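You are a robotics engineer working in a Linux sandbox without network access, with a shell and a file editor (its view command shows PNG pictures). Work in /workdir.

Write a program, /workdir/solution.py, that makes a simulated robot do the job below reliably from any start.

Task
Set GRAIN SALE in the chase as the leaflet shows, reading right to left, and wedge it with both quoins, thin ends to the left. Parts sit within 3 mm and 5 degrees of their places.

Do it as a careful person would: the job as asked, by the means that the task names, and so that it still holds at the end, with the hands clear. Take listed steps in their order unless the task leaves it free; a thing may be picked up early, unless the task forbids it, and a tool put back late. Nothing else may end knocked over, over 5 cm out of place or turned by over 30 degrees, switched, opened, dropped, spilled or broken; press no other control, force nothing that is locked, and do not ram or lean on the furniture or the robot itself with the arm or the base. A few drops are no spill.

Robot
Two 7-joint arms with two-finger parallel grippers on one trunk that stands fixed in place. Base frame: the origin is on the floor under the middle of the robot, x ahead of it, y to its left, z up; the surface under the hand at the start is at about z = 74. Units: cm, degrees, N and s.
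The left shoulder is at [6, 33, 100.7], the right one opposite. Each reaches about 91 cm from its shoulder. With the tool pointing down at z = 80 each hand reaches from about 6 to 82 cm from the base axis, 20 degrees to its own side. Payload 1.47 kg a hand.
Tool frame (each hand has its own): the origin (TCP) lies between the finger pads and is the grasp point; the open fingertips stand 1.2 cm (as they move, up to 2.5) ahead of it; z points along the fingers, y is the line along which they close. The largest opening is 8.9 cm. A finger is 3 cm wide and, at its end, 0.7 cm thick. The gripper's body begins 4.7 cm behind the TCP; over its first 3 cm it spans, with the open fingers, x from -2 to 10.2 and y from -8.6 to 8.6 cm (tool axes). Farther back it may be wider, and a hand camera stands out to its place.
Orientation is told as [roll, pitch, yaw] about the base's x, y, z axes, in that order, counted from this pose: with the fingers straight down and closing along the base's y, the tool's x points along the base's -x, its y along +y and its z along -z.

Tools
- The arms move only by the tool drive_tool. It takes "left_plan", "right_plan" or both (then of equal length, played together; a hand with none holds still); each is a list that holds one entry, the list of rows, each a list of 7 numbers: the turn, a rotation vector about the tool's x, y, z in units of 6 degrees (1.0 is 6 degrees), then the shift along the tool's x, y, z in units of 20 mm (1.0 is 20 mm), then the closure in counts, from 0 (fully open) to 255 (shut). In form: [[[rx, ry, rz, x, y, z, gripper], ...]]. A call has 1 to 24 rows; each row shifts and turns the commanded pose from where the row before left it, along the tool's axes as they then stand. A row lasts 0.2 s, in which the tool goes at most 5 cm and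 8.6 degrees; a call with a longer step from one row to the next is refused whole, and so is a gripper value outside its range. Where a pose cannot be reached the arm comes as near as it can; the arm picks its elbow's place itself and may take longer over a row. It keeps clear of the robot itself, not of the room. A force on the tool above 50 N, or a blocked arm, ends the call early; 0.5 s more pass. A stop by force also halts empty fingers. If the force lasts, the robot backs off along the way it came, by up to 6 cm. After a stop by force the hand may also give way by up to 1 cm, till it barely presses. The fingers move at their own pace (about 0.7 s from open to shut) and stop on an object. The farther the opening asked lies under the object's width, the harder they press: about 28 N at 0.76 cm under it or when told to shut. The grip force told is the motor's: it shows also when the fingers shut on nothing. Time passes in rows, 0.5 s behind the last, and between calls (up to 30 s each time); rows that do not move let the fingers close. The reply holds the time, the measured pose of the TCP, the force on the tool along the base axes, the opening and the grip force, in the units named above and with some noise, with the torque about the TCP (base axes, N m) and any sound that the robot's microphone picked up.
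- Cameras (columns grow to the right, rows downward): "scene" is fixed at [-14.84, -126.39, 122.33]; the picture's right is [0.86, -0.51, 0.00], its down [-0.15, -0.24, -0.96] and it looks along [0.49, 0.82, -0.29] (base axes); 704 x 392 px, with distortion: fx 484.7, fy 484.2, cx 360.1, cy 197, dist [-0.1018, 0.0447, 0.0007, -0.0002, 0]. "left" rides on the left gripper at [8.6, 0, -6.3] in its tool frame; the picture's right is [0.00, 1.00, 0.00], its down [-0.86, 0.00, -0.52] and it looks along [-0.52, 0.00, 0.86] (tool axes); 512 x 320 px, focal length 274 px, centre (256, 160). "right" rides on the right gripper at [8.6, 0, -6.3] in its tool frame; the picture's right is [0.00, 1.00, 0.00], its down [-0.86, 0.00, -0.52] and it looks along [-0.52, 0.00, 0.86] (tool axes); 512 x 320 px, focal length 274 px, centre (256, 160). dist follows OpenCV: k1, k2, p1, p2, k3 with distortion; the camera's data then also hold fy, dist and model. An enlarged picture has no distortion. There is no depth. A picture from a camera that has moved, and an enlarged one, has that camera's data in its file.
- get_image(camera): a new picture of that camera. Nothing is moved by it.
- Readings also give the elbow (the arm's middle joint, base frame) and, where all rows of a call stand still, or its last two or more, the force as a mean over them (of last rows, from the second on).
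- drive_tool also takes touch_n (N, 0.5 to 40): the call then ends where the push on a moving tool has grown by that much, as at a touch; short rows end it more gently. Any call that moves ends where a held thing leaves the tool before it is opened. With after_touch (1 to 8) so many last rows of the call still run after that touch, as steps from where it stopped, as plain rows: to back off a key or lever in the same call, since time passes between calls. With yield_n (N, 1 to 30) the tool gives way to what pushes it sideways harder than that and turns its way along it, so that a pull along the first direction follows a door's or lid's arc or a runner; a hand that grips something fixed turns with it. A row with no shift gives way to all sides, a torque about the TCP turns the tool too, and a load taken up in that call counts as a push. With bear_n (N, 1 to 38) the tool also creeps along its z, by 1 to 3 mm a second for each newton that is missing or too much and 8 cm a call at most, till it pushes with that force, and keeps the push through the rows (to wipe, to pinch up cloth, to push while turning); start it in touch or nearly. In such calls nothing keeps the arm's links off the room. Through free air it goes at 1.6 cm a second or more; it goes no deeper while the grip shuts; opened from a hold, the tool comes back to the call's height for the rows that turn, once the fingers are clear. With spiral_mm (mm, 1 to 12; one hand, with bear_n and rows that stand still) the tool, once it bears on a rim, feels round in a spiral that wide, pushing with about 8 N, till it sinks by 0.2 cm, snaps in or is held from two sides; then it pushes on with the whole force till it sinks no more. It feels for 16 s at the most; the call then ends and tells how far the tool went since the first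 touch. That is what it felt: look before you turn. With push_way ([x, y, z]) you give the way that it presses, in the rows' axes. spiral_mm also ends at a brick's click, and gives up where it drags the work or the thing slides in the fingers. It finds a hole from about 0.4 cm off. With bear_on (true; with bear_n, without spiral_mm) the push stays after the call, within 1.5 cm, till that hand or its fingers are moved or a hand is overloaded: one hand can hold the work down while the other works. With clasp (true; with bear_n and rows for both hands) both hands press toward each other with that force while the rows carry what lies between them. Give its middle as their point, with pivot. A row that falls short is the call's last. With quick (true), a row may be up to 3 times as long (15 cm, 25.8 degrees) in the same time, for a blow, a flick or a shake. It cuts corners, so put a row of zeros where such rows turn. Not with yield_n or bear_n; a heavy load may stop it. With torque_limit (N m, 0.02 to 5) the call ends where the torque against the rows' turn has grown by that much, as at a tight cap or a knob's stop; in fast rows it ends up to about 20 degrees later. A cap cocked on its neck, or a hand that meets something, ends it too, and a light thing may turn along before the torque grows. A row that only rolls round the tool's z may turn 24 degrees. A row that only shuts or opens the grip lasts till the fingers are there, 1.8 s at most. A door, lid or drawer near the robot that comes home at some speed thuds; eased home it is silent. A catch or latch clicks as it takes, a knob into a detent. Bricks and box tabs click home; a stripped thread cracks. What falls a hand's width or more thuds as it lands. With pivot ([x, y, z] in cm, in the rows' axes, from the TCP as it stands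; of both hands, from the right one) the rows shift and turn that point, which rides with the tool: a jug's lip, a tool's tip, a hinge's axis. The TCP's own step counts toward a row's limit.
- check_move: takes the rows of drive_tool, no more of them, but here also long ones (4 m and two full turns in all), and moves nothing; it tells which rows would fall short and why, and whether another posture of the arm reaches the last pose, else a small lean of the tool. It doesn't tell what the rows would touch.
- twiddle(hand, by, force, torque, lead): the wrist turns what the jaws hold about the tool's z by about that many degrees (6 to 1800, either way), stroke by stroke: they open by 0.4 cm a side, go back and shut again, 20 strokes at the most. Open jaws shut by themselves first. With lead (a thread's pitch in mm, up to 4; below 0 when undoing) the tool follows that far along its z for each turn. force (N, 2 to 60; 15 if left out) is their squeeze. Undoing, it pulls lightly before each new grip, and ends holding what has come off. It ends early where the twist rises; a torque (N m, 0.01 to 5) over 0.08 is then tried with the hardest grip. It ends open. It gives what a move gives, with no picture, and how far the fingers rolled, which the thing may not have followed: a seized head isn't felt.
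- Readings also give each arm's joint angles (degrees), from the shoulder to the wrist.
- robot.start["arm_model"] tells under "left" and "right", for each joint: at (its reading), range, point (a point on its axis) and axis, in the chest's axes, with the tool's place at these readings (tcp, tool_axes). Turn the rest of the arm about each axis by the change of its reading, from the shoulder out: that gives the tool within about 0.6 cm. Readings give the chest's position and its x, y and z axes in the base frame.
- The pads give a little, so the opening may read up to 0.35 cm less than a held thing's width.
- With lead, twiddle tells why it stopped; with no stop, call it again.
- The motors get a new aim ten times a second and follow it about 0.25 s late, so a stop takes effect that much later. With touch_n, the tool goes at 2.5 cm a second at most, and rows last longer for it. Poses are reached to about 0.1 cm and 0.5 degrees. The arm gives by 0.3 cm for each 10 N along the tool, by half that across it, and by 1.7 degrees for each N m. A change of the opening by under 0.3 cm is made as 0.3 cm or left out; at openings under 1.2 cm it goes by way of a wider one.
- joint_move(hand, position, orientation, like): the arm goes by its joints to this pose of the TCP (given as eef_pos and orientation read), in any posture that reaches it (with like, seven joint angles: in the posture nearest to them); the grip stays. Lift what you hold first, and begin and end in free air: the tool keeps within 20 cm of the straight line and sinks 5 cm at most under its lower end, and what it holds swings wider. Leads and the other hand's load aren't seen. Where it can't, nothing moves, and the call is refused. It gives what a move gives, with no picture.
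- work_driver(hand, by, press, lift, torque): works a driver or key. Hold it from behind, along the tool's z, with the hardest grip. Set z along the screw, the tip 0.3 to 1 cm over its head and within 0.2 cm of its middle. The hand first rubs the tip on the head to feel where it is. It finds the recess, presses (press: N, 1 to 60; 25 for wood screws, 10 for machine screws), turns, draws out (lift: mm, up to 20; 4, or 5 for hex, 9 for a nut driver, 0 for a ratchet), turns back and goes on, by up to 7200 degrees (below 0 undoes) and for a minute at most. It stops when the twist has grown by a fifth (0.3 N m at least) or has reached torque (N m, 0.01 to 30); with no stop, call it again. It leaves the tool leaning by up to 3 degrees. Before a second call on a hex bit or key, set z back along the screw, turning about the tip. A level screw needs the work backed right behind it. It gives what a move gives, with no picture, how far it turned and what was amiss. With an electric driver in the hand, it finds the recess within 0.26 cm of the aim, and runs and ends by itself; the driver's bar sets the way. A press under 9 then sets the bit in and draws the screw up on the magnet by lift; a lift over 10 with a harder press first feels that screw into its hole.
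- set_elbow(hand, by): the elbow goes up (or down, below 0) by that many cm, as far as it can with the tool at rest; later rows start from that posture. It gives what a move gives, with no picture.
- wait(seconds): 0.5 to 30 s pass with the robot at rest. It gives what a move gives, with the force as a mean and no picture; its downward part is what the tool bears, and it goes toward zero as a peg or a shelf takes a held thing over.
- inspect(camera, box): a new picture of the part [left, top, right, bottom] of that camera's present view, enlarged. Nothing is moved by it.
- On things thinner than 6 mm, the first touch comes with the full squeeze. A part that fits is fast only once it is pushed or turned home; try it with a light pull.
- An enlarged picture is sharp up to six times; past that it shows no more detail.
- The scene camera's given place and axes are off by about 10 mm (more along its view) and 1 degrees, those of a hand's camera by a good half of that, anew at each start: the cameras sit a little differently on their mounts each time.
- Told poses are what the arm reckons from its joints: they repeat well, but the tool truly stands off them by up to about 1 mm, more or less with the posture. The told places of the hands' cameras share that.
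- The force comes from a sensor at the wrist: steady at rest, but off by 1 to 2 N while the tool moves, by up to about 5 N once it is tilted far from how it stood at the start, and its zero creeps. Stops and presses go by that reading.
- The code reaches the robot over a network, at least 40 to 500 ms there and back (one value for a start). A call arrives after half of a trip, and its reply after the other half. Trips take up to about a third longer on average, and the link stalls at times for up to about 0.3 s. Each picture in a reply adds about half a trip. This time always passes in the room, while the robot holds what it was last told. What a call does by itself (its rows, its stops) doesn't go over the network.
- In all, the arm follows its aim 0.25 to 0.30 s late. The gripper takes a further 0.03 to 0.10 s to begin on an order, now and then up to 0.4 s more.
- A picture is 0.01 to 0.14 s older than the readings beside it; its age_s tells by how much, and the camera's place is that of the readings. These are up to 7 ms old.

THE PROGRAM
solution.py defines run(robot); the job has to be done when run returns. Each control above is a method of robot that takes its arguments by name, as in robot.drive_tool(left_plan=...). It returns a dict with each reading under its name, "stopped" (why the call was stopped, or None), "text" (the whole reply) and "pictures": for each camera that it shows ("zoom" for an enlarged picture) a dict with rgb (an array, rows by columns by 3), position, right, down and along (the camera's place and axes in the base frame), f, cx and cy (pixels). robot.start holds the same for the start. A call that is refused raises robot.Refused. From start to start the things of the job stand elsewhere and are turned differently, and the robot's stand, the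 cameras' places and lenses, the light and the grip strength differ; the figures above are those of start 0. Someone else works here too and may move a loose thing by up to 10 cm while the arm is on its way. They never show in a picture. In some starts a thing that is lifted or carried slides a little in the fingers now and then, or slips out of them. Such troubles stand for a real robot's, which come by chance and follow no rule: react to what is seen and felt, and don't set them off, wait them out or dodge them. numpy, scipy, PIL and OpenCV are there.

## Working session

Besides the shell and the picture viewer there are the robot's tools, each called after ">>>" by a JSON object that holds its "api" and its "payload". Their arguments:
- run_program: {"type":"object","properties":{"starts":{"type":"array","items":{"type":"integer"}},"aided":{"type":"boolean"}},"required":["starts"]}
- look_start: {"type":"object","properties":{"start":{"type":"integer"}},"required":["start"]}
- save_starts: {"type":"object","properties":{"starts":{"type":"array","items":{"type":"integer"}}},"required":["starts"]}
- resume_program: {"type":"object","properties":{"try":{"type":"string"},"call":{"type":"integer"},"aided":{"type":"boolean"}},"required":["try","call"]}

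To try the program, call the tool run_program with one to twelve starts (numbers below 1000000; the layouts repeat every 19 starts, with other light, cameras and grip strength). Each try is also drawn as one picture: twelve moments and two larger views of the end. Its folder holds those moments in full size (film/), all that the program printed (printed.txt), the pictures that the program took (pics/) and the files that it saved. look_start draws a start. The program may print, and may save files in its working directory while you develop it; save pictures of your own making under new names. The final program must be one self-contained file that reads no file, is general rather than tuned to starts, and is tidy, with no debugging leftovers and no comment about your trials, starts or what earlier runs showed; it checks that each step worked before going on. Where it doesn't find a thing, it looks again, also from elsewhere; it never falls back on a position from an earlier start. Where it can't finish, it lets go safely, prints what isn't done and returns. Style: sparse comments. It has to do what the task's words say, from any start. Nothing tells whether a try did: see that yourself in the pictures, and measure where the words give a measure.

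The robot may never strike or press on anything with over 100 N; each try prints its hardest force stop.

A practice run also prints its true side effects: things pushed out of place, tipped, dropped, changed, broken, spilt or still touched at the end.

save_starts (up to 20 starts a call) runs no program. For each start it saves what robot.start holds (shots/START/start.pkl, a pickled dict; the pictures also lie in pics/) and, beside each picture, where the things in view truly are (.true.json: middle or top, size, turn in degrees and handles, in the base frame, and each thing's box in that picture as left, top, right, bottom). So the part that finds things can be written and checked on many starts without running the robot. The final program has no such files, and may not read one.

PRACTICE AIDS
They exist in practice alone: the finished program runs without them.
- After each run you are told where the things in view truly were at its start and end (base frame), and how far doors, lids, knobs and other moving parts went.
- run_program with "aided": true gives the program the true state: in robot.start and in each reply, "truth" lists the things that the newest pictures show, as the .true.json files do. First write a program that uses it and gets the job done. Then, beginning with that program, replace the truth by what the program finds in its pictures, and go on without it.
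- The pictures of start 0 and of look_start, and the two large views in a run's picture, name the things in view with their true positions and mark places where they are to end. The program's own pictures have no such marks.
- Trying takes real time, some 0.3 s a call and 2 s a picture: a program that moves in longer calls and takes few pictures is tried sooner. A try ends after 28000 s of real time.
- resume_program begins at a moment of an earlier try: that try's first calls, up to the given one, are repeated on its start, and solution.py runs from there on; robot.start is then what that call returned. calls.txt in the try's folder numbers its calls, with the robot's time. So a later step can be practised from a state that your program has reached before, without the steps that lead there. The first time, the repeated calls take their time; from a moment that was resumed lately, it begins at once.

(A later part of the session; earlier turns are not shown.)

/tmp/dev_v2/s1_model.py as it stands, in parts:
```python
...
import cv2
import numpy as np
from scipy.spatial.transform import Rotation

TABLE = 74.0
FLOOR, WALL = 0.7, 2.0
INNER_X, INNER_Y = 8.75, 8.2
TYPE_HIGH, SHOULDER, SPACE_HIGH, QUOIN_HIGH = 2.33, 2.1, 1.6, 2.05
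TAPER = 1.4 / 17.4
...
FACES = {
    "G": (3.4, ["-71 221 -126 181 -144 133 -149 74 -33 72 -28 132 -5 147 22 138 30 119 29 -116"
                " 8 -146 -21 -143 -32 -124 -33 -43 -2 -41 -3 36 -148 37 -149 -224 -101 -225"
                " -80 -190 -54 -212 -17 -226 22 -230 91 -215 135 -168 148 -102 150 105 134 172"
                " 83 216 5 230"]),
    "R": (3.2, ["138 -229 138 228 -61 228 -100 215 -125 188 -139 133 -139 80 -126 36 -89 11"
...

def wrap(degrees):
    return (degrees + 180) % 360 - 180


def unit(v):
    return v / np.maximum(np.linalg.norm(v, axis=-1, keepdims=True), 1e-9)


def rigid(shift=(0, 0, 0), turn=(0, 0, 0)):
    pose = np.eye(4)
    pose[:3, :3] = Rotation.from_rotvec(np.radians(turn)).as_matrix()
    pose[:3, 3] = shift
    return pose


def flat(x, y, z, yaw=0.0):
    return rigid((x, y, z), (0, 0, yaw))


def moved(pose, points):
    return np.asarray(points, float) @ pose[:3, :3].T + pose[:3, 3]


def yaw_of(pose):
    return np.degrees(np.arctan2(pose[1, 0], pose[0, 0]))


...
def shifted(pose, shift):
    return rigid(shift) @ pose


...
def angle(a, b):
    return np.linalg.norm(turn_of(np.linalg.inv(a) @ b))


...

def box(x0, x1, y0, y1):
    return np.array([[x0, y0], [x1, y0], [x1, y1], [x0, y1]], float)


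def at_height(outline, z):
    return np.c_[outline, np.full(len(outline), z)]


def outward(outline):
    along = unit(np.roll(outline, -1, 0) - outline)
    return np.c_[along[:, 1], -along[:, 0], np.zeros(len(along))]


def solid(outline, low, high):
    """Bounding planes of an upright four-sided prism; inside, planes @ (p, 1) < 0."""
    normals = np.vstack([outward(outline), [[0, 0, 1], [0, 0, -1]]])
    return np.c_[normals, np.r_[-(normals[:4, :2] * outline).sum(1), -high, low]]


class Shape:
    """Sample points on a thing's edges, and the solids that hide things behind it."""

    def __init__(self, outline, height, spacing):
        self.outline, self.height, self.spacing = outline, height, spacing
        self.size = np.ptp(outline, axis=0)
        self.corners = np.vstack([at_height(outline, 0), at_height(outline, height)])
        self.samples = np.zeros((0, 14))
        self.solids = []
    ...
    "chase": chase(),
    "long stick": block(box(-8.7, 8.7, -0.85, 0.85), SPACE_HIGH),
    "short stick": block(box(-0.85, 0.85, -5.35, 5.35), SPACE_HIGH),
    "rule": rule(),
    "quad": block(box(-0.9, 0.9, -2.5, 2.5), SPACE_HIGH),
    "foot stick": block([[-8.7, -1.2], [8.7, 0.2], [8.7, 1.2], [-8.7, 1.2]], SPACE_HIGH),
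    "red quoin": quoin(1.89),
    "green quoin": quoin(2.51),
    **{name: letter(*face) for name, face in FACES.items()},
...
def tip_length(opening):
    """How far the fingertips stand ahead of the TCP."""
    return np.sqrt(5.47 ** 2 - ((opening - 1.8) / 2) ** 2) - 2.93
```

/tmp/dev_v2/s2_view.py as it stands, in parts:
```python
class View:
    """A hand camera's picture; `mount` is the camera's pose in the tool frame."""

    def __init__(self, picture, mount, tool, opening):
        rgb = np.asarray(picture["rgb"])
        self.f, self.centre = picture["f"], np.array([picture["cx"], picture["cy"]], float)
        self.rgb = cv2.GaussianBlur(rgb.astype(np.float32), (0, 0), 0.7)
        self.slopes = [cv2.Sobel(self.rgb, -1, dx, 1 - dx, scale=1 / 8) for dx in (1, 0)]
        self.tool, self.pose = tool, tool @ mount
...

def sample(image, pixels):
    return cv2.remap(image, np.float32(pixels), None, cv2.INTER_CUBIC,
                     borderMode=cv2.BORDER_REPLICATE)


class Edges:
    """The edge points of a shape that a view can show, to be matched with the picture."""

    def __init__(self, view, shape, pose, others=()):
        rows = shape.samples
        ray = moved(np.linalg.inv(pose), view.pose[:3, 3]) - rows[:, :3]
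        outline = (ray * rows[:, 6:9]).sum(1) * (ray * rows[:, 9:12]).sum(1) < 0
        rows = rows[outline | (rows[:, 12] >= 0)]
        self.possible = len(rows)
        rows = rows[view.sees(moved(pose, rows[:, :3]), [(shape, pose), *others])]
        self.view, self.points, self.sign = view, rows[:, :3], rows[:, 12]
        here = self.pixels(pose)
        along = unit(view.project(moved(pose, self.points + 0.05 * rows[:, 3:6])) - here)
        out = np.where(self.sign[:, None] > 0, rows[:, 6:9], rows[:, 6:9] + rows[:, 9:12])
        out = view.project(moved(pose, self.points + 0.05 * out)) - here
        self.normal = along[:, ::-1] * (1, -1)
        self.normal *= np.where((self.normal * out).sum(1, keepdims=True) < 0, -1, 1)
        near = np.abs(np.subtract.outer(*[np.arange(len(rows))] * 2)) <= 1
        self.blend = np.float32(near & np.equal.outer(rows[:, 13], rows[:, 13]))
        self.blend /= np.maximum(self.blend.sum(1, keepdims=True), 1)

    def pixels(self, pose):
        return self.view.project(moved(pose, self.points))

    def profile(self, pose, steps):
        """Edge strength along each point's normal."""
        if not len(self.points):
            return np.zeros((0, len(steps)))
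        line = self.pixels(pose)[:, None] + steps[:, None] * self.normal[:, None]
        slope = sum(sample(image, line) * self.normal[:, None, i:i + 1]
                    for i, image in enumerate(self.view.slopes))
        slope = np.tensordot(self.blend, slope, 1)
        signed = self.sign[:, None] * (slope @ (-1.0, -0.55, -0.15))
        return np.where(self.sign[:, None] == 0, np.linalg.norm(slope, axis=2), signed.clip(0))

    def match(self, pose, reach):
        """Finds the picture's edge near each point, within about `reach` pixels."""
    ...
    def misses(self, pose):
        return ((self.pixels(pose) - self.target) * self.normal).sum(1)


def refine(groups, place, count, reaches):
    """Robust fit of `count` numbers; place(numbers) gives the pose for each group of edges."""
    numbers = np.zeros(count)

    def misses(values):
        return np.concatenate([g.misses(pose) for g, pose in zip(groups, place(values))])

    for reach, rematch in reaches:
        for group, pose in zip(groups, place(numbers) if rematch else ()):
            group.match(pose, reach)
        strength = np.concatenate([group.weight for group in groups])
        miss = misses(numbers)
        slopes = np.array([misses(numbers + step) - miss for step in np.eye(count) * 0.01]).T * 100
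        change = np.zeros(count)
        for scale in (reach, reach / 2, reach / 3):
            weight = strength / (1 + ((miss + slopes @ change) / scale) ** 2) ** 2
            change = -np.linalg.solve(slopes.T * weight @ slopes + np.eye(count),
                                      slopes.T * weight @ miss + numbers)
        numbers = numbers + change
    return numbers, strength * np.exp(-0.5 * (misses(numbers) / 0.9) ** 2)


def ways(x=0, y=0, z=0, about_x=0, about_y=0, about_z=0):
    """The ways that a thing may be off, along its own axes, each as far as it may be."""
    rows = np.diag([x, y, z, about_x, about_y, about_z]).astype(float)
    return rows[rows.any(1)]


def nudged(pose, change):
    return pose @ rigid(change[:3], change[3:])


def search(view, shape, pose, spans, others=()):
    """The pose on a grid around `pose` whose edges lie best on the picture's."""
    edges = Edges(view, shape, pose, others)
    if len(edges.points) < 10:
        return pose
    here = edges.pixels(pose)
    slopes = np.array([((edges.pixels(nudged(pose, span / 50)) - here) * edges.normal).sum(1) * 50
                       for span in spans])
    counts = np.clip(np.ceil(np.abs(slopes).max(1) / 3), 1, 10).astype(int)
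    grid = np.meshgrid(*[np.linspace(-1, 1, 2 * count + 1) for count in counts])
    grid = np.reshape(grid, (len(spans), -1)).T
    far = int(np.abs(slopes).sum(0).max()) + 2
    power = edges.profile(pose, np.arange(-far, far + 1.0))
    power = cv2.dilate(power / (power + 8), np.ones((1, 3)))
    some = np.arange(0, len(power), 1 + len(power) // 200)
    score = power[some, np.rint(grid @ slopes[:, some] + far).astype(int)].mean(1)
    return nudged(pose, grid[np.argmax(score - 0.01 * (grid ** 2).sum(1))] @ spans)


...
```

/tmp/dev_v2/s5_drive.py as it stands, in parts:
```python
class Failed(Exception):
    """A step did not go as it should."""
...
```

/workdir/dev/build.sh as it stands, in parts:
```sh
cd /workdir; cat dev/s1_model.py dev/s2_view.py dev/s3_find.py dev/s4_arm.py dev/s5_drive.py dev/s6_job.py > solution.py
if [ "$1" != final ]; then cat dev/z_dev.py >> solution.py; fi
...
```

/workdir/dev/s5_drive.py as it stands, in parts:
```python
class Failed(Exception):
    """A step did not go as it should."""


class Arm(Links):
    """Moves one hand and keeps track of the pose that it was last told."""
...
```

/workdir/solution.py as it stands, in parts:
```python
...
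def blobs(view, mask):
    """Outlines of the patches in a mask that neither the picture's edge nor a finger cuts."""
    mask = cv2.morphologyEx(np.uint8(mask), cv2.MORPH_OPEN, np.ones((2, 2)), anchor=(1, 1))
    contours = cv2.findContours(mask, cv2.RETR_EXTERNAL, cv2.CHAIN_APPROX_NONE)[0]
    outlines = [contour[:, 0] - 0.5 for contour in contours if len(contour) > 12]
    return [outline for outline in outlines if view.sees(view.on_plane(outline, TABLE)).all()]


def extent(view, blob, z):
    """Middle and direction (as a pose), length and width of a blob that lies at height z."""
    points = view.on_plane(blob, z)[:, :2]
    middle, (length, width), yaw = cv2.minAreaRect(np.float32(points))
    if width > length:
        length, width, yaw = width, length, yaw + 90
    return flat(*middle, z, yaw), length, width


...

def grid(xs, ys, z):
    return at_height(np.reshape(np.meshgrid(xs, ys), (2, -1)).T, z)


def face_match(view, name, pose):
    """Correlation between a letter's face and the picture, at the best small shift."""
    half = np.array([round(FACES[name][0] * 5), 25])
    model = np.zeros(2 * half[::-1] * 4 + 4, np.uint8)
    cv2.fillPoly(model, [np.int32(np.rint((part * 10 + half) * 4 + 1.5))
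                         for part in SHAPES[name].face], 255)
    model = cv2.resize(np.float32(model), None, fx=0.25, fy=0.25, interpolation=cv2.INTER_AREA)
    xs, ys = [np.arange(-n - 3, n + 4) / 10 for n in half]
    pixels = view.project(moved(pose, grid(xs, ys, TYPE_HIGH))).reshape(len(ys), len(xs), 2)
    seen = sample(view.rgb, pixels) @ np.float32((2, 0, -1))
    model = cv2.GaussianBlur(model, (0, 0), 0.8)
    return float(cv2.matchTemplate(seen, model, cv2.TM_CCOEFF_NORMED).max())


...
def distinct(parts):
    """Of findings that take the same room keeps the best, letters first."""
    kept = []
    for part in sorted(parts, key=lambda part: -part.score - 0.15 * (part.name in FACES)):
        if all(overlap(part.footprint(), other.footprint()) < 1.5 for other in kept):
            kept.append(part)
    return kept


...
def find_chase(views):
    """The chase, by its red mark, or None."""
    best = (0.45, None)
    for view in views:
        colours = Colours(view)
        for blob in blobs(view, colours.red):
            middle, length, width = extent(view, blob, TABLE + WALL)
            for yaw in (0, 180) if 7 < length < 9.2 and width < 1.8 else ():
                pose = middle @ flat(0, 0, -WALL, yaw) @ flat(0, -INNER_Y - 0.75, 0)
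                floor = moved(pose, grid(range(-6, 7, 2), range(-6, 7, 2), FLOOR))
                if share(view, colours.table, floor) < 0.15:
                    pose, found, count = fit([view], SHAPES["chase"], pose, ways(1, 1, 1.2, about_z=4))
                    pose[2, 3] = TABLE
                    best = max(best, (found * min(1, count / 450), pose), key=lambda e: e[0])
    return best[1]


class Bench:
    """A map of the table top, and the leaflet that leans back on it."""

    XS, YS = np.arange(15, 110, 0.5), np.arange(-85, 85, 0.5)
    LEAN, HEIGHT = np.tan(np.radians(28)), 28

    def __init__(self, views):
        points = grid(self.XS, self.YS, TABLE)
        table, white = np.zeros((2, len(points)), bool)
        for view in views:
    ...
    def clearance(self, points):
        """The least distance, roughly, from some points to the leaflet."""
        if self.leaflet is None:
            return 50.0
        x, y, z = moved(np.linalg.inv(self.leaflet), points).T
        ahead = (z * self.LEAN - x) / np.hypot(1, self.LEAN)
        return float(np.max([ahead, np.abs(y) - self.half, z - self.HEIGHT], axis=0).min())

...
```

```bash
cd /workdir; python3 - <<'E'
import re
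s=open('dev/s1_model.py').read()
head=s[:s.index('class Shape:')]
head=head.replace('''def box(x0''','''def inverse(pose):
    return np.linalg.inv(pose)


def box(x0''') if False else head
head=head.replace("import numpy as np\n","import numpy as np\nfrom numpy.linalg import inv, norm\n")
head=head.replace("np.linalg.inv","inv").replace("np.linalg.norm","norm")
head=head.replace('''def outward(''','''def grid(xs, ys, z):
    return at_height(np.reshape(np.meshgrid(xs, ys), (2, -1)).T, z)


def outward(''')
body='''def rest_on(plane):
    """The pose that lays a bounding plane on the ground."""
    up = -plane[:3]
    first = np.array([1.0, 0, 0]) if abs(up[2]) > 0.5 else np.cross(up, (0, 0, 1))
    pose = rigid((0, 0, -plane[3]))
    pose[:3, :3] = first, np.cross(up, first), up
    return pose


class Shape:
    """A thing's edges and skin as sample points, and its bulk as convex solids.

    warmth is the log of red over blue in its colour, counted from the table's.
    """

    def __init__(self, outline, height, warmth):
        self.outline, self.height, self.warmth = outline, height, warmth
        self.size = np.ptp(outline, axis=0)
        self.long = self.size.max() > 6
        self.corners = np.vstack([at_height(outline, 0), at_height(outline, height)])
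        self.middle = self.corners.mean(0)
        self.rests = [rest_on(plane) for plane in solid(outline, 0, height)]
        self.samples, self.skin = np.zeros((0, 14)), np.zeros((0, 6))
        self.solids, self.face, self.face_warmth = [], [], warmth

    def edge(self, a, b, face1, face2, sign):
        length = norm(b - a)
        count = max(1, round(length / min(0.12 + self.size.max() / 75, 0.4)))
        points = a + (b - a) * ((np.arange(count) + 0.5) / count)[:, None]
        rest = np.r_[(b - a) / length, face1, face2, sign, len(self.samples)]
        self.samples = np.vstack([self.samples, np.c_[points, np.tile(rest, (count, 1))]])

    def ring(self, outline, z, up=1, sign=0):
        """sign: 1 where the inside is the brighter side, -1 where it is the darker."""
        points = at_height(outline, z)
        for a, b, normal in zip(points, np.roll(points, -1, 0), outward(outline)):
            self.edge(a, b, normal, (0, 0, up), sign)

    def patch(self, a, b, c, d):
        """Spreads points over a four-sided face, each with its share of the face's area vector."""
        area = np.cross(c - a, d - b) / 2
        count = int(np.clip(3 * norm(area), 6, 60))
        u, v = (np.arange(count)[:, None] + 0.5) * [[[1 / count]], [[0.618]]] % 1
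        points = (1 - v) * (a + u * (b - a)) + v * (d + u * (c - d))
        self.skin = np.vstack([self.skin, np.c_[points, np.tile(area / count, (count, 1))]])

    def prism(self, outline, low, high, sign=0):
        self.ring(outline, high, 1, sign)
        self.ring(outline, low, -1, sign)
        normals, below, above = outward(outline), at_height(outline, low), at_height(outline, high)
        for i in range(4):
            self.edge(below[i], above[i], normals[i - 1], normals[i], sign)
            self.patch(below[i - 1], below[i], above[i], above[i - 1])
        self.patch(*above)
        self.patch(*below[::-1])
        self.solids.append(solid(outline, low, high))


def block(outline, height, warmth):
    shape = Shape(np.array(outline, float), height, warmth)
    shape.prism(shape.outline, 0, height)
    return shape


def letter(width, face):
    shape = Shape(box(-width / 2, width / 2, -2.5, 2.5), TYPE_HIGH, 0.33)
    shape.prism(shape.outline, 0, SHOULDER, -1)
    shape.face_warmth = 0.79
    for i, text in enumerate(face):
        outline = np.array(text.split(), float).reshape(-1, 2) / 100
        if (cv2.contourArea(np.float32(outline), True) > 0) != (i == 0):
            outline = outline[::-1]
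        shape.ring(outline, TYPE_HIGH, 1, 1)
        shape.face.append(outline)
    return shape


def quoin(width, warmth):
    half = width / 2
    return block([[-2, -half], [2, -half], [2, half], [-2, half - 4 * TAPER]], QUOIN_HIGH, warmth)


def rule():
    shape = Shape(box(-7.85, 7.85, -0.4, 0.4), TYPE_HIGH, 1.0)
    shape.prism(shape.outline, 0, 1.83)
    shape.prism(box(-7.85, 7.85, -0.19, 0.19), 1.83, TYPE_HIGH)
    return shape


def chase():
    x, y = INNER_X + 1.5, INNER_Y + 1.5
    shape = Shape(box(-x, x, -y, y), WALL, 0.0)
    shape.prism(shape.outline, 0, WALL)
    inner = box(-INNER_X, INNER_X, -INNER_Y, INNER_Y)[::-1]
    shape.face, shape.face_warmth = [box(-4, 4, INNER_Y + 0.3, INNER_Y + 1.2)], 1.2
    shape.ring(inner, WALL)
    shape.ring(inner, FLOOR)
    shape.ring(shape.face[0], WALL + 0.02)
    walls = (box(-x, -INNER_X, -y, y), box(INNER_X, x, -y, y),
             box(-x, x, -y, -INNER_Y), box(-x, x, INNER_Y, y))
    shape.solids = [solid(wall, 0, WALL) for wall in walls] + [solid(shape.outline, 0, FLOOR)]
    return shape


# Each shape is given as it lies in the chase: x to the right, y toward the red mark.
SHAPES = {
    "chase": chase(),
    "long stick": block(box(-8.7, 8.7, -0.85, 0.85), SPACE_HIGH, 0.64),
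    "short stick": block(box(-0.85, 0.85, -5.35, 5.35), SPACE_HIGH, 0.64),
    "rule": rule(),
    "quad": block(box(-0.9, 0.9, -2.5, 2.5), SPACE_HIGH, 0.48),
    "foot stick": block([[-8.7, -1.2], [8.7, 0.2], [8.7, 1.2], [-8.7, 1.2]], SPACE_HIGH, 0.64),
    "red quoin": quoin(1.89, 1.1),
    "green quoin": quoin(2.51, -0.15),
    **{name: letter(*face) for name, face in FACES.items()},
}
SYMMETRIC = ("long stick", "short stick", "rule", "quad", "I")


class Part:
    def __init__(self, name, pose, score=1.0):
        self.name, self.pose, self.score, self.shape = name, pose, score, SHAPES[name]
        self.fell = False

    def at(self, pose):
        return Part(self.name, pose, self.score)

    def middle(self):
        return moved(self.pose, self.shape.middle)

    def corners(self):
        return moved(self.pose, self.shape.corners)

    def core(self):
        """Points well inside the part."""
        return moved(self.pose, 0.7 * self.shape.skin[::3, :3] + 0.3 * self.shape.middle)

    def solids(self):
        return np.array(self.shape.solids) @ inv(self.pose)

    def holds(self, points, margin=0.0):
        """How many of some points lie in the part or within a margin of it."""
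        planes = self.solids()
        return int(((planes[..., :3] @ points.T + planes[..., 3:]).max(1) < margin).any(0).sum())

    def rest(self):
        """Of the ways that the shape can lie, the one that the part is nearest to."""
        return max(self.shape.rests, key=lambda rest: rest[2, :3] @ self.pose[2, :3])

    def laid(self, level=TABLE):
        """The part's pose if it lay flat on a level, just where it is."""
        rest = self.rest()
        pose = flat(0, 0, level, yaw_of(self.pose @ inv(rest))) @ rest
        return shifted(pose, (self.middle() - moved(pose, self.shape.middle)) * (1, 1, 0))

    def lies_on(self, level):
        return np.abs(self.at(self.laid(level)).corners() - self.corners()).max() < 0.05

    def stands_on(self, level):
        return self.pose[2, 2] > 0.9 and self.lies_on(level)


'''
open('dev/s1_model.py','w').write(head+body)

s=open('dev/s2_view.py').read()
s=s.replace("np.linalg.inv","inv").replace("np.linalg.norm","norm")
a=s.index('class View:'); b=s.index('def sample(')
s=s[:a]+'''def sample(image, pixels):
    return cv2.remap(image, np.float32(pixels), None, cv2.INTER_CUBIC,
                     borderMode=cv2.BORDER_REPLICATE)


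def tones(rgb):
    """The logs of red over green, of blue over green, and of green."""
    log = np.log(rgb + 4)
    return np.dstack([log[..., 0] - log[..., 1], log[..., 2] - log[..., 1], log[..., 1]])


def table_tones(rgb, otherwise):
    """The tones of the green table, where a picture shows enough of it."""
    pixels = tones(rgb)[rgb.max(2) > 45]
    pixels = pixels[(pixels[:, 0] + pixels[:, 1] < -0.15) & (pixels[:, 0] < 0.02)]
    counts, reds, blues = np.histogram2d(*pixels[:, :2].T, 40, [[-0.6, 0.2]] * 2)
    i, j = np.unravel_index(cv2.blur(counts, (3, 3)).argmax(), counts.shape)
    pixels = pixels[norm(pixels[:, :2] - (reds[i], blues[j]), axis=1) < 0.07]
    return np.median(pixels, axis=0) if len(pixels) > 3000 else otherwise


class Colours:
    """A picture's colours, counted from the table's so that a colour cast drops out."""

    def __init__(self, rgb, table):
        red, blue, light = np.moveaxis(tones(rgb) - table, 2, 0)
        self.lit, self.warmth = rgb.max(2) > 45, np.float32(red - blue)
        self.table = self.lit & (np.hypot(red, blue) < 0.09)
        self.grey = self.lit & (np.hypot(red - 0.17, blue - 0.15) < 0.07)
        self.white = (np.hypot(red - 0.2, blue - 0.11) < 0.11) & (light > 0.0)
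        self.red = self.lit & (red > 0.75)
        self.green = (red < -0.11) & (light > -1.6)
        self.brown = (rgb.max(2) > 18) & (self.warmth > 0.22) & (red > 0.14) & (red < 0.7)
        self.wood = self.brown & self.lit
        self.face = self.wood & (light > -0.55)

    def of(self, name):
        return {"red quoin": self.red, "green quoin": self.green}.get(name, self.wood)


class View:
    """A hand camera's picture; `mount` is the camera's pose in the tool frame."""

    def __init__(self, picture, mount, tool, opening, table):
        self.f, self.centre = picture["f"], np.array([picture["cx"], picture["cy"]], float)
        self.rgb = cv2.GaussianBlur(np.float32(picture["rgb"]), (0, 0), 0.7)
        self.slopes = [cv2.Sobel(self.rgb, -1, dx, 1 - dx, scale=1 / 8) for dx in (1, 0)]
        self.table = table if self.f > 400 else table_tones(self.rgb, table)
        self.colours = Colours(self.rgb, self.table)
        self.tool, self.pose = tool, tool @ mount
        tip, inner = tip_length(opening) + 0.1, opening / 2 - 0.05
        fingers = [solid(box(-1.65, 1.65, *sorted((side * inner, side * (inner + thick)))), -7, end)
                   for side in (1, -1) for thick, end in ((0.9, tip), (1.6, tip - 0.6), (3, -1))]
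        self.fingers = np.array(fingers) @ inv(tool)

    def project(self, points):
        p = (points - self.pose[:3, 3]) @ self.pose[:3, :3]
        return p[..., :2] / np.maximum(p[..., 2:], 1e-3) * self.f + self.centre - 0.5

    def rays(self, pixels):
        rays = np.c_[(pixels + 0.5 - self.centre) / self.f, np.ones(len(pixels))]
        return rays @ self.pose[:3, :3].T

    def on_plane(self, pixels, z):
        rays = self.rays(pixels)
        return self.pose[:3, 3] + rays * (z - self.pose[2, 3]) / np.minimum(rays[:, 2:], -1e-3)

    def sees(self, points, things=()):
        """Which points are in the picture and hidden neither by a finger nor by a thing."""
        solids = np.concatenate([self.fingers] + [thing.solids() for thing in things])
        here = solids[..., :3] @ points.T + solids[..., 3:] + 0.02
        there = (solids @ self.pose[:, 3])[..., None] + 0.02
        with np.errstate(divide="ignore", invalid="ignore"):
            cross = here / (here - there)
        enter = np.where(here > 0, np.where(there > 0, 2, cross), 0).max(1)
        leave = np.where(there > 0, np.where(here > 0, -1, cross), 1).min(1)
        pixels = self.project(points)
        inside = ((pixels > 3) & (pixels < np.array(self.rgb.shape[1::-1]) - 4)).all(1)
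        return inside & ~(enter < leave).any(0)

    def cover(self, points):
        """The mask of the convex hull of some points."""
        mask = np.zeros(self.rgb.shape[:2], np.uint8)
        pixels = np.int32(np.rint(self.project(points)).clip(-20000, 20000))
        return cv2.fillConvexPoly(mask, cv2.convexHull(pixels), 1) > 0

    def share(self, mask, points, things=()):
        """The share of the visible points that lie in a mask."""
        columns, rows = np.int32(np.rint(self.project(points[self.sees(points, things)]))).T
        return mask[rows, columns].mean() if len(rows) else 0.0


'''+s[s.index('class Edges:'):]
s=s.replace('''    def __init__(self, view, shape, pose, others=()):
        rows = shape.samples
''','''    def __init__(self, view, part, others=()):
        rows, pose = part.shape.samples, part.pose
''').replace("        self.possible = len(rows)\n","").replace("[(shape, pose), *others]","[part, *others]")
s=s.replace('The edge points of a shape','The edge points of a part')
a=s.index('def search(')
s=s[:a]+'''def search(view, part, spans, others):
    """The pose on a grid around the part's whose edges lie best on the picture's."""
    edges, pose = Edges(view, part, others), part.pose
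    if len(edges.points) < 10:
        return pose
    here = edges.pixels(pose)
    slopes = np.array([((edges.pixels(nudged(pose, span / 50)) - here) * edges.normal).sum(1) * 50
                       for span in spans])
    counts = np.clip(np.ceil(np.abs(slopes).max(1) / 3), 1, 10 if len(spans) < 5 else 1)
    tries = np.meshgrid(*[np.linspace(-1, 1, 2 * int(count) + 1) for count in counts])
    tries = np.reshape(tries, (len(spans), -1)).T
    far = int(np.abs(slopes).sum(0).max()) + 2
    power = edges.profile(pose, np.arange(-far, far + 1.0))
    power = cv2.dilate(power / (power + 8), np.ones((1, 3)))
    some = np.arange(0, len(power), 1 + len(power) // 200)
    score = power[some, np.rint(tries @ slopes[:, some] + far).astype(int)].mean(1)
    return nudged(pose, tries[np.argmax(score - 0.01 * (tries ** 2).sum(1))] @ spans)


def fit(view, part, spans, others=()):
    """Moves a part onto a picture's edges.

    Returns its pose, the share of the edge points in view that were found, and their number.
    """
    pose = search(view, part, spans, others)
    for reaches in ((3.5, 3, 2.5), (2, 1.5, 1.5)):
        numbers, found = refine([Edges(view, part.at(pose), others)],
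                                lambda numbers: nudged(pose, numbers @ spans),
                                len(spans), [(reach, True) for reach in reaches])
        pose = nudged(pose, numbers @ spans)
    return pose, found.sum() / max(len(found), 1), len(found)


def calibrate(views, chase):
    """Fits the camera's mount and the chase's pose to views of the chase from all round."""
    mount, groups = inv(views[0].tool) @ views[0].pose, []
    for view in views:
        seeming = chase.at(fit(view, chase, ways(2.2, 2.2, 1.2, about_z=3))[0])
        seeming.pose = fit(view, seeming, ways(0.2, 0.2, 0.2, 1, 1, 0.5))[0]
        groups.append(Edges(view, seeming))
        groups[-1].match(seeming.pose, 1.5)

    def place(numbers):
        for view in views:
            view.pose = view.tool @ nudged(mount, numbers[:6])
        return chase.pose @ flat(numbers[6], numbers[7], 0, numbers[8])

    stages = [(r, False) for r in (200, 30, 10, 5)] + [(r, True) for r in (2.5, 2, 1.5, 1.5)]
    numbers, found = refine(groups, place, 9, stages)
    return nudged(mount, numbers[:6]), place(numbers), found.mean()


'''
s=s.replace('place(numbers) gives the pose for each group of edges."""','place(numbers) gives the pose of the groups of edges."""')
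s=s.replace('''        return np.concatenate([g.misses(pose) for g, pose in zip(groups, place(values))])
''','''        pose = place(values)
        return np.concatenate([group.misses(pose) for group in groups])
''').replace('''        for group, pose in zip(groups, place(numbers) if rematch else ()):
            group.match(pose, reach)
''','''        for group in groups if rematch else ():
            group.match(place(numbers), reach)
''')
open('dev/s2_view.py','w').write(s)
E
cat > dev/s3_find.py <<'E'
def blobs(view, mask):
    """Outlines of the patches in a mask that neither the picture's edge nor a finger cuts."""
    mask = cv2.morphologyEx(np.uint8(mask), cv2.MORPH_OPEN, np.ones((2, 2)), anchor=(1, 1))
    contours = cv2.findContours(mask, cv2.RETR_EXTERNAL, cv2.CHAIN_APPROX_NONE)[0]
    outlines = [contour[:, 0] - 0.5 for contour in contours if len(contour) > 12]
    return [outline for outline in outlines if view.sees(view.on_plane(outline, TABLE)).all()]


def extent(view, blob, z):
    """Middle and direction (as a pose), length and width of a blob that lies at height z."""
    points = view.on_plane(blob, z)[:, :2]
    middle, (length, width), yaw = cv2.minAreaRect(np.float32(points))
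    if width > length:
        length, width, yaw = width, length, yaw + 90
    return flat(*middle, z, yaw), length, width


def face_match(view, part):
    """Correlation between a letter's face and the picture, at the best small shift."""
    half = np.array([round(part.shape.size[0] * 5), 25])
    model = np.zeros(2 * half[::-1] * 4 + 4, np.uint8)
    cv2.fillPoly(model, [np.int32(np.rint((outline * 10 + half) * 4 + 1.5))
                         for outline in part.shape.face], 255)
    model = cv2.resize(np.float32(model), None, fx=0.25, fy=0.25, interpolation=cv2.INTER_AREA)
    xs, ys = [np.arange(-n - 3, n + 4) / 10 for n in half]
    pixels = view.project(moved(part.pose, grid(xs, ys, TYPE_HIGH))).reshape(len(ys), len(xs), 2)
    seen = sample(view.rgb, pixels) @ np.float32((2, 0, -1))
    model = cv2.GaussianBlur(model, (0, 0), 0.8)
    return float(cv2.matchTemplate(seen, model, cv2.TM_CCOEFF_NORMED).max())


def top_match(view, part, others=()):
    """The share of a part's top that has the part's colour."""
    top = grid(*np.linspace(-0.35, 0.35, 9) * part.shape.size[:, None], part.shape.height + 0.05)
    top = moved(part.pose, top + part.shape.middle * (1, 1, 0))
    return view.share(view.colours.of(part.name), top, others)


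def margin_match(view, part):
    """The share of a margin round a part that has the part's colour."""
    corners = part.shape.corners
    margin = view.cover(moved(part.pose, corners + 0.6 * np.sign(corners) * (1, 1, 0)))
    margin &= cv2.dilate(np.uint8(view.cover(part.corners())), np.ones((5, 5))) == 0
    return view.colours.of(part.name)[margin].sum() / max(margin.sum(), 1)


def judge(view, part, others):
    """Fits a part near its pose; the score is near 1 where it is there."""
    pose, found, count = fit(view, part, ways(0.7, 0.7, about_z=4 if part.shape.long else 10), others)
    part = part.at(pose)
    if part.name in FACES:
        looks = face_match(view, part)
    else:
        looks = top_match(view, part) - margin_match(view, part)
    part.score = (found + looks) / 2 * min(1.0, count / 30)
    return part


def distinct(parts):
    """Of findings that take the same room keeps the best, letters first."""
    kept = []
    for part in sorted(parts, key=lambda part: -part.score - 0.15 * (part.name in FACES)):
        if not any(other.holds(part.core()) or part.holds(other.core()) for other in kept):
            kept.append(part)
    return kept


def find_parts(view, skip, others):
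    """The parts that stand upright on the table, leaving out the pixels in `skip`."""
    colours, seeds = view.colours, []
    for blob in blobs(view, colours.face & ~skip):
        middle, length, width = extent(view, blob, TABLE + TYPE_HIGH)
        if 3.8 < length < 6.2 and 0.6 < width < 4.8:
            tries = [Part(name, middle @ flat(0, 0, -TYPE_HIGH, yaw + more))
                     for name in FACES if abs(FACES[name][0] - 0.3 - width) < 1.1
                     for yaw in (90, -90) for more in (-7, 0, 7)]
            tries = sorted([(face_match(view, part), part) for part in tries], key=lambda e: -e[0])
            seeds += [part for match, part in tries[:3] if match > max(0.55, tries[0][0] - 0.08)]
    kinds = ((colours.red, ["red quoin"]), (colours.green, ["green quoin"]),
             (colours.wood, ["long stick", "short stick", "foot stick", "rule", "quad"]))
    for mask, names in kinds:
        for blob in blobs(view, mask & ~skip):
            middle, length, width = extent(view, blob, TABLE + 1.2)
            for name in names:
                x, y = SHAPES[name].size
                if -0.9 < length - max(x, y) < 2.6 and -1.0 < width - min(x, y) < 2.6:
                    yaws = [0] if name in SYMMETRIC else [0, 180]
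                    yaws += [90 + yaw for yaw in yaws] if length - width < 1 else []
                    seeds += [Part(name, middle @ flat(0, 0, -1.2, yaw + 90 * (y > x)))
                              for yaw in yaws]
    return [part for part in (judge(view, seed, others) for seed in seeds) if part.score > 0.72]


def find_chase(views):
    """The chase, by its red mark, or None."""
    found = []
    for view in views:
        for blob in blobs(view, view.colours.red):
            middle, length, width = extent(view, blob, TABLE + WALL)
            for yaw in (0, 180) if 7 < length < 9.2 and width < 1.8 else ():
                pose = middle @ flat(0, 0, -WALL, yaw) @ flat(0, -INNER_Y - 0.75, 0)
                floor = moved(pose, grid(range(-6, 7, 2), range(-6, 7, 2), FLOOR))
                if view.share(view.colours.table, floor) < 0.15:
                    pose, share, count = fit(view, Part("chase", pose), ways(1, 1, 1.2, about_z=4))
                    pose[2, 3] = TABLE
                    found.append(Part("chase", pose, share * min(1, count / 450)))
    return max([part for part in found if part.score > 0.4], key=lambda p: p.score, default=None)


class Bench:
    """A map of the table top, and the leaflet that leans back on it."""

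    XS, YS = np.arange(15, 110, 0.5), np.arange(-85, 85, 0.5)
    LEAN, HEIGHT = np.tan(np.radians(28)), 28

    def __init__(self, views):
        points = grid(self.XS, self.YS, TABLE)
        table, white = np.zeros((2, len(points)), bool)
        for view in views:
            seen = view.sees(points)
            columns, rows = np.int32(np.rint(view.project(points[seen]))).T
            table[seen] |= view.colours.table[rows, columns]
            white[seen] |= view.colours.white[rows, columns]
        table = self.largest(table)
        if not table.any():
            raise Failed("the table is not to be seen")
        self.top = np.zeros((len(self.YS), len(self.XS)), np.uint8)
        cv2.fillConvexPoly(self.top, cv2.convexHull(self.cells(points[table])), 1)
        white &= cv2.erode(self.top, np.ones((5, 5))).ravel() > 0
        sheet = points[self.largest(white & ~table), :2]
        self.leaflet = None
        if len(sheet) > 100:
            ys = np.unique(sheet[:, 1])
            xs = np.array([sheet[sheet[:, 1] == y, 0].min() for y in ys])
            lines = [(xs - slope * ys, slope) for slope in np.linspace(-0.6, 0.6, 121)]
            offsets, slope = max(lines, key=lambda e: (e[0] < np.percentile(e[0], 5) + 0.6).sum())
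            foot = ys[offsets < np.percentile(offsets, 5) + 1.5]
            y = (foot.min() + foot.max()) / 2
            x = np.percentile(offsets, 20) - 0.25 + slope * y
            self.leaflet = flat(x, y, TABLE, -np.degrees(np.arctan(slope)))
            self.half = np.ptp(foot) / 2 * np.hypot(1, slope) + 0.5

    def largest(self, cells):
        image = np.uint8(cells).reshape(len(self.YS), -1)
        image = cv2.morphologyEx(image, cv2.MORPH_OPEN, np.ones((3, 3)))
        labels = cv2.connectedComponents(cv2.dilate(image, np.ones((3, 3))))[1] * image
        return labels.ravel() == np.bincount(labels.ravel(), minlength=2)[1:].argmax() + 1

    def cells(self, points):
        cells = np.rint((points[:, :2] - (self.XS[0], self.YS[0])) * 2)
        return np.int32(cells.clip(0, (len(self.XS) - 1, len(self.YS) - 1)))

    def read(self, chart, points):
        columns, rows = self.cells(points).T
        return chart[rows, columns]

    def room(self, things):
        """A chart of the distance to the nearest thing or edge."""
        free, blocks = self.top.copy(), [thing.corners() for thing in things]
        if self.leaflet is not None:
            blocks.append(moved(self.leaflet, at_height(box(-1, 30, -self.half, self.half), 0)))
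        for corners in blocks:
            cv2.fillConvexPoly(free, cv2.convexHull(self.cells(corners)), 0)
        return cv2.distanceTransform(free, cv2.DIST_L2, 5) / 2

    def clearance(self, points):
        """The least distance, roughly, from some points to the leaflet."""
        if self.leaflet is None:
            return 50.0
        x, y, z = moved(inv(self.leaflet), points).T
        ahead = (z * self.LEAN - x) / np.hypot(1, self.LEAN)
        return float(np.max([ahead, np.abs(y) - self.half, z - self.HEIGHT], axis=0).min())

    def off_table(self, view):
        """The pixels that show the fingers, the leaflet or the room."""
        rows, columns = np.indices(view.rgb.shape[:2])[:, ::4, ::4]
        pixels = np.c_[columns.ravel(), rows.ravel()] + 1.5
        points = view.on_plane(pixels, TABLE + 1)
        mask = self.read(cv2.dilate(self.top, np.ones((3, 3))), points) == 0
        if self.leaflet is not None:
            eye, ends = (moved(inv(self.leaflet), p)
                         for p in (view.pose[:3, 3], view.on_plane(pixels, TABLE)))
            near, far = eye[2] * self.LEAN - eye[0], -ends[:, 0]
            x, y, z = (eye + (ends - eye) * (near / np.maximum(near - far, 1e-6))[:, None]).T
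            mask |= (near > 0) & (far < 0) & (np.abs(y) < self.half) & (z < self.HEIGHT)
        mask = np.uint8(mask.reshape(rows.shape))
        return cv2.resize(mask, view.rgb.shape[1::-1], interpolation=cv2.INTER_NEAREST) > 0


def foresee(view, things):
    """The warmth and the depth of each pixel, were there just these things on the table."""
    size = view.rgb.shape[:2]
    rays, eye = view.rays(np.indices(size)[::-1].reshape(2, -1).T), view.pose[:, 3]
    depth = (TABLE - eye[2]) / np.minimum(rays[:, 2], -1e-3)
    warmth = np.zeros(len(rays), np.float32)
    bodies = [(view.fingers, np.arange(len(rays)), np.nan)]
    bodies += [(thing.solids(), np.flatnonzero(view.cover(thing.corners())), thing.shape.warmth)
               for thing in things]
    for solids, where, tone in bodies[::-1]:
        for planes in solids:
            slope = rays[where] @ planes[:, :3].T + 1e-12
            cross = -(planes @ eye) / slope
            enter = np.where(slope < 0, cross, 0).max(1)
            hit = enter < np.minimum(np.where(slope > 0, cross, np.inf).min(1), depth[where])
            depth[where[hit]], warmth[where[hit]] = enter[hit], tone
    fingers, warmth = np.isnan(warmth).reshape(size), np.nan_to_num(warmth).reshape(size)
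    for thing in things:
        outlines = [view.project(moved(thing.pose, at_height(outline, thing.shape.height)))
                    for outline in thing.shape.face]
        if outlines and view.sees(thing.corners()).any():
            cv2.fillPoly(warmth, [np.int32(np.rint(o)) for o in outlines], thing.shape.face_warmth)
    return warmth, depth.reshape(size), fingers


class Clues:
    """What a view shows of a part in any attitude, beside the things known to be there."""

    def __init__(self, view, name, things, bench):
        self.view, self.shape = view, SHAPES[name]
        expected, self.depth, fingers = foresee(view, things)
        self.scale = view.f / np.median(self.depth)
        colours = Colours(cv2.GaussianBlur(view.rgb, (0, 0), 0.8), view.table)
        slack = np.ones((2 * int(0.2 * self.scale) + 3,) * 2)
        strange = ((colours.warmth > cv2.dilate(expected, slack) + 0.16)
                   | (colours.warmth < cv2.erode(expected, slack) - 0.2))
        body, face = (colours.brown & (np.abs(colours.warmth - tone) < 0.27)
                      for tone in (self.shape.warmth, self.shape.face_warmth))
        if "quoin" in name:
            body = face = colours.of(name)
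            strange = strange | colours.green
        clear = ~(fingers | bench.off_table(view))
        self.signs = (body | face) & strange & clear
        other = np.where(colours.table | colours.grey, -1.0, -0.3 * colours.lit)
        worth = np.where(strange, 1.0, 0.25)
        gains = [np.where(body, worth, other), np.where(body, worth, other)]
        if name in FACES:
            gains[1] = np.where(face, 1.4 * worth, np.where(body, 0.4 * worth, other))
        self.gains = np.array([cv2.GaussianBlur(gain * clear, (0, 0), 0.1 * self.scale)
                               for gain in gains])

    def score(self, poses):
        """For each of many poses, about 1 where the part's whole outline is filled by signs."""
        skin, eye = self.shape.skin, self.view.pose
        points, areas = (skin[:, i:i + 3] @ poses[:, :3, :3].transpose(0, 2, 1) for i in (0, 3))
        points = points + poses[:, None, :3, 3]
        shown = (areas * unit(eye[:3, 3] - points)).sum(2).clip(0)
        pixels = np.rint(self.view.project(points))
        inside = pixels.clip(0, np.array(self.depth.shape[::-1]) - 1)
        columns, rows = np.int32(inside).transpose(2, 0, 1)
        shown *= (inside == pixels).all(2)
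        shown *= (points - eye[:3, 3]) @ eye[:3, 2] < self.depth[rows, columns] + 0.2
        gains = self.gains[np.int32(skin[:, 5] > 0), rows, columns]
        return (shown * gains).sum(1) * 4 / norm(skin[:, 3:], axis=1).sum()

    def leads(self):
        """(area, point) for each patch of signs."""
        reach = np.ones((2 * int(0.6 * self.scale) + 1,) * 2)
        signs = cv2.morphologyEx(np.uint8(self.signs), cv2.MORPH_OPEN, np.ones((3, 3)))
        labels = cv2.connectedComponents(cv2.dilate(signs, reach))[1] * signs
        patches = [np.argwhere(labels == label)[:, ::-1] for label in range(1, labels.max() + 1)]
        return [(len(patch) / self.scale ** 2, self.view.on_plane(patch, TABLE + 1.5).mean(0))
                for patch in patches if len(patch) > self.scale ** 2]


def jolted(poses, middle, shifts, turns):
    """Many poses, each turned about the part's middle and shifted; none sinks into the table."""
    middles = poses[:, :3] @ np.r_[middle, 1]
    poses = poses.copy()
    poses[:, :3, :3] = Rotation.from_rotvec(np.radians(turns)).as_matrix() @ poses[:, :3, :3]
    poses[:, :3, 3] = middles + shifts - poses[:, :3, :3] @ middle
    return poses


def locate(clues, part, point):
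    """The pose near a point that agrees best with some views' clues, and its score."""
    shape, chance = part.shape, np.random.default_rng(0)
    length = shape.size.max()

    def rated(poses):
        poses[:, 2, 3] -= (poses[:, 2] @ np.c_[shape.corners, np.ones(8)].T - TABLE).min(1).clip(None, 0)
        return poses, np.mean([clue.score(poses) for clue in clues], axis=0)

    def climb(poses, free, sizes):
        for size in sizes:
            steps = chance.normal(size=(len(poses) * 16, 6)) * size * free
            steps[::16] = 0
            steps *= chance.random(steps.shape) < 0.6
            poses, scores = rated(jolted(np.repeat(poses, 16, 0), shape.middle,
                                         steps[:, :3], steps[:, 3:] * 90 / length))
            best = np.argsort(-scores)[:len(scores) // 16]
            poses, scores = poses[best], scores[best]
        return part.at(poses[0]), scores[0]

    found = []
    for rest in [rest for rest in shape.rests if moved(rest, shape.corners)[:, 2].max() < 6]:
        start = part.at(shifted(rest, (0, 0, TABLE)))
        shifts = np.c_[chance.normal(point[:2] - start.middle()[:2], length / 8, (400, 2)),
                       chance.uniform(-1, 3, 400).clip(0)]
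        turns = chance.uniform(0, 360, (400, 1)) * (0, 0, 1)
        poses, scores = rated(jolted(np.repeat([start.pose], 400, 0), shape.middle, shifts, turns))
        found.append(climb(poses[np.argsort(-scores)[:6]], 1, np.geomspace(0.8, 0.06, 22)))
    best, score = max(found, key=lambda entry: entry[1])
    for level in (TABLE, TABLE + FLOOR):
        laid, laid_score = climb(np.array([best.laid(level)] * 3), (1, 1, 0, 0, 0, 1),
                                 np.geomspace(0.3, 0.03, 8))
        if laid_score > score - 0.07 and np.abs(laid.corners() - best.corners()).max() < 0.6:
            return laid.pose, laid_score
    return best.pose, score


def lookalikes(part):
    """A flat-lying part, and its turns about its middle that fill much the same room."""
    shape, parts = part.shape, []
    for turn in Rotation.create_group("O").as_rotvec(degrees=True):
        turned = rigid(shape.middle, turn) @ rigid(-shape.middle)
        sizes = [np.ptp(moved(pose, shape.corners), axis=0) for pose in (turned, np.eye(4))]
        if np.abs(sizes[0] - sizes[1]).max() < 0.85:
            parts.append(part.at(part.at(part.pose @ turned).laid(part.corners()[:, 2].min())))
    return parts


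def likeness(views, part, others):
    """How well a flat-lying part's edges and face fit some views, and the part where they do."""
    spans = ways(0.4, 0.4, about_z=5) @ np.kron(np.eye(2), part.pose[:3, :3])
    fits = [fit(view, part, spans, others) for view in views]
    score = np.average([found for _, found, _ in fits], weights=[1e-3 + n for _, _, n in fits])
    return score, part.at(fits[0][0] if fits[0][1] > 0.5 else part.pose)


E
python3 - <<'E'
import re
s=open('/workdir/dev/s1_model.py').read()
s=s.replace('def wrap(degrees):','''class Failed(Exception):
    """A step did not go as it should."""


def wrap(degrees):''',1)
open('/workdir/dev/s1_model.py','w').write(s)
E
cat > dev/tv.py <<'E'
import pickle,time,sys,os
for f in ('s1_model','s2_view','s3_find'): exec(open(f'/workdir/dev/{f}.py').read())
NAME={'steel chase':'chase','long furniture stick':'long stick','short furniture stick':'short stick','brass rule':'rule','blank quad':'quad','tapered foot stick':'foot stick'}
def kind(n): return NAME.get(n) or (n.split()[1].upper() if 'letter' in n else n)
def tpose(t): return flat(*t['centre'][:2],74,t['yaw'])
TONES={}
def mk(p):
    tool=np.eye(4); tool[:3,:3]=p['R']; tool[:3,3]=p['tcp']
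    v=View(p,p['mount'],tool,p['w'],p.get('table',TONES.get(p['hand'],np.array([-.15,-.19,5.0])))); TONES[p['hand']]=v.table; v.tag=p['tag']; v.raw=p['rgb']; return v
def known(p):
    ch=p['chase']
    return [Part(n,q) for n,q in p['loose']]+[Part(n,ch@q) for n,q in p['placed']]+[Part('chase',ch)]
def load(r):
    L,b=pickle.load(open(f'/workdir/runs/{r}/log.pkl','rb'))
    if 'top' not in b: return L,Bench([mk(p) for p in L[:18] if p['tag']=='overview'])
    B=Bench.__new__(Bench); vars(B).update(b); return L,B
def draw(v,things,K=2,others=()):
    im=cv2.resize(np.asarray(v.raw),None,fx=K,fy=K,interpolation=cv2.INTER_CUBIC)
    for part in things:
        e=Edges(v,part,others); e.match(part.pose,1.5)
        good=e.weight*np.exp(-.5*(e.misses(part.pose)/.9)**2)
        for q,g in zip(e.pixels(part.pose),good):
            cv2.circle(im,tuple(np.int32(np.round(((q+.5)*K-.5)*16))),12,(0,255,255) if g>.5 else (255,0,255),-1,cv2.LINE_AA,4)
    return im
def gain_im(c,k=0):
    g=c.gains[k]; return np.uint8(np.dstack([(-g).clip(0,1)*160,g.clip(0,1)*255,c.signs*160]))
def sheet(ims,cols=2,name='/tmp/a.png'):
    ims=list(ims)
    while len(ims)%cols: ims.append(ims[0]*0)
    cv2.imwrite(name,np.vstack([np.hstack(ims[i:i+cols]) for i in range(0,len(ims),cols)])[...,::-1])
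np.set_printoptions(precision=2,suppress=True,linewidth=170)
E
cat > dev/t9.py <<'E'
exec(open('dev/tv.py').read())
L,B=load('010_start17'); V=[mk(p) for p in L[:112]]
print([(i,p['tag'],p['carried'] and p['carried'][0]) for i,p in enumerate(L[:112]) if p['tag'] in('take','gaze')])
ims=[]
for i,p in enumerate(L[:112]):
    if p['tag']!='take': continue
    name,hold=p['carried']; v=V[i]; t=time.time()
    c=Clues(v,name,known(p),B); pose=v.tool@inv(hold)
    ss=np.arange(-3,3.01,.1); sc=c.score(np.array([shifted(pose,v.tool[:3,0]*s) for s in ss]))
    print(i,name,round(ss[sc.argmax()],2),round(sc.max(),2),sc[[20,25,30,35,40]],round(time.time()-t,2))
    if name in('long stick','N','rule','quad','red quoin','foot stick') and len(ims)<12: ims+=[v.raw,gain_im(c)]
sheet(ims,4)
E
python3 dev/t9.py
```

```text
Traceback (most recent call last):
  File "/workdir/dev/t9.py", line 2, in <module>
    L,B=load('010_start17'); V=[mk(p) for p in L[:112]]
        ~~~~^^^^^^^^^^^^^^^
  File "<string>", line 15, in load
  File "<string>", line 9, in mk
  File "<string>", line 51, in __init__
NameError: name 'tip_length' is not defined
```

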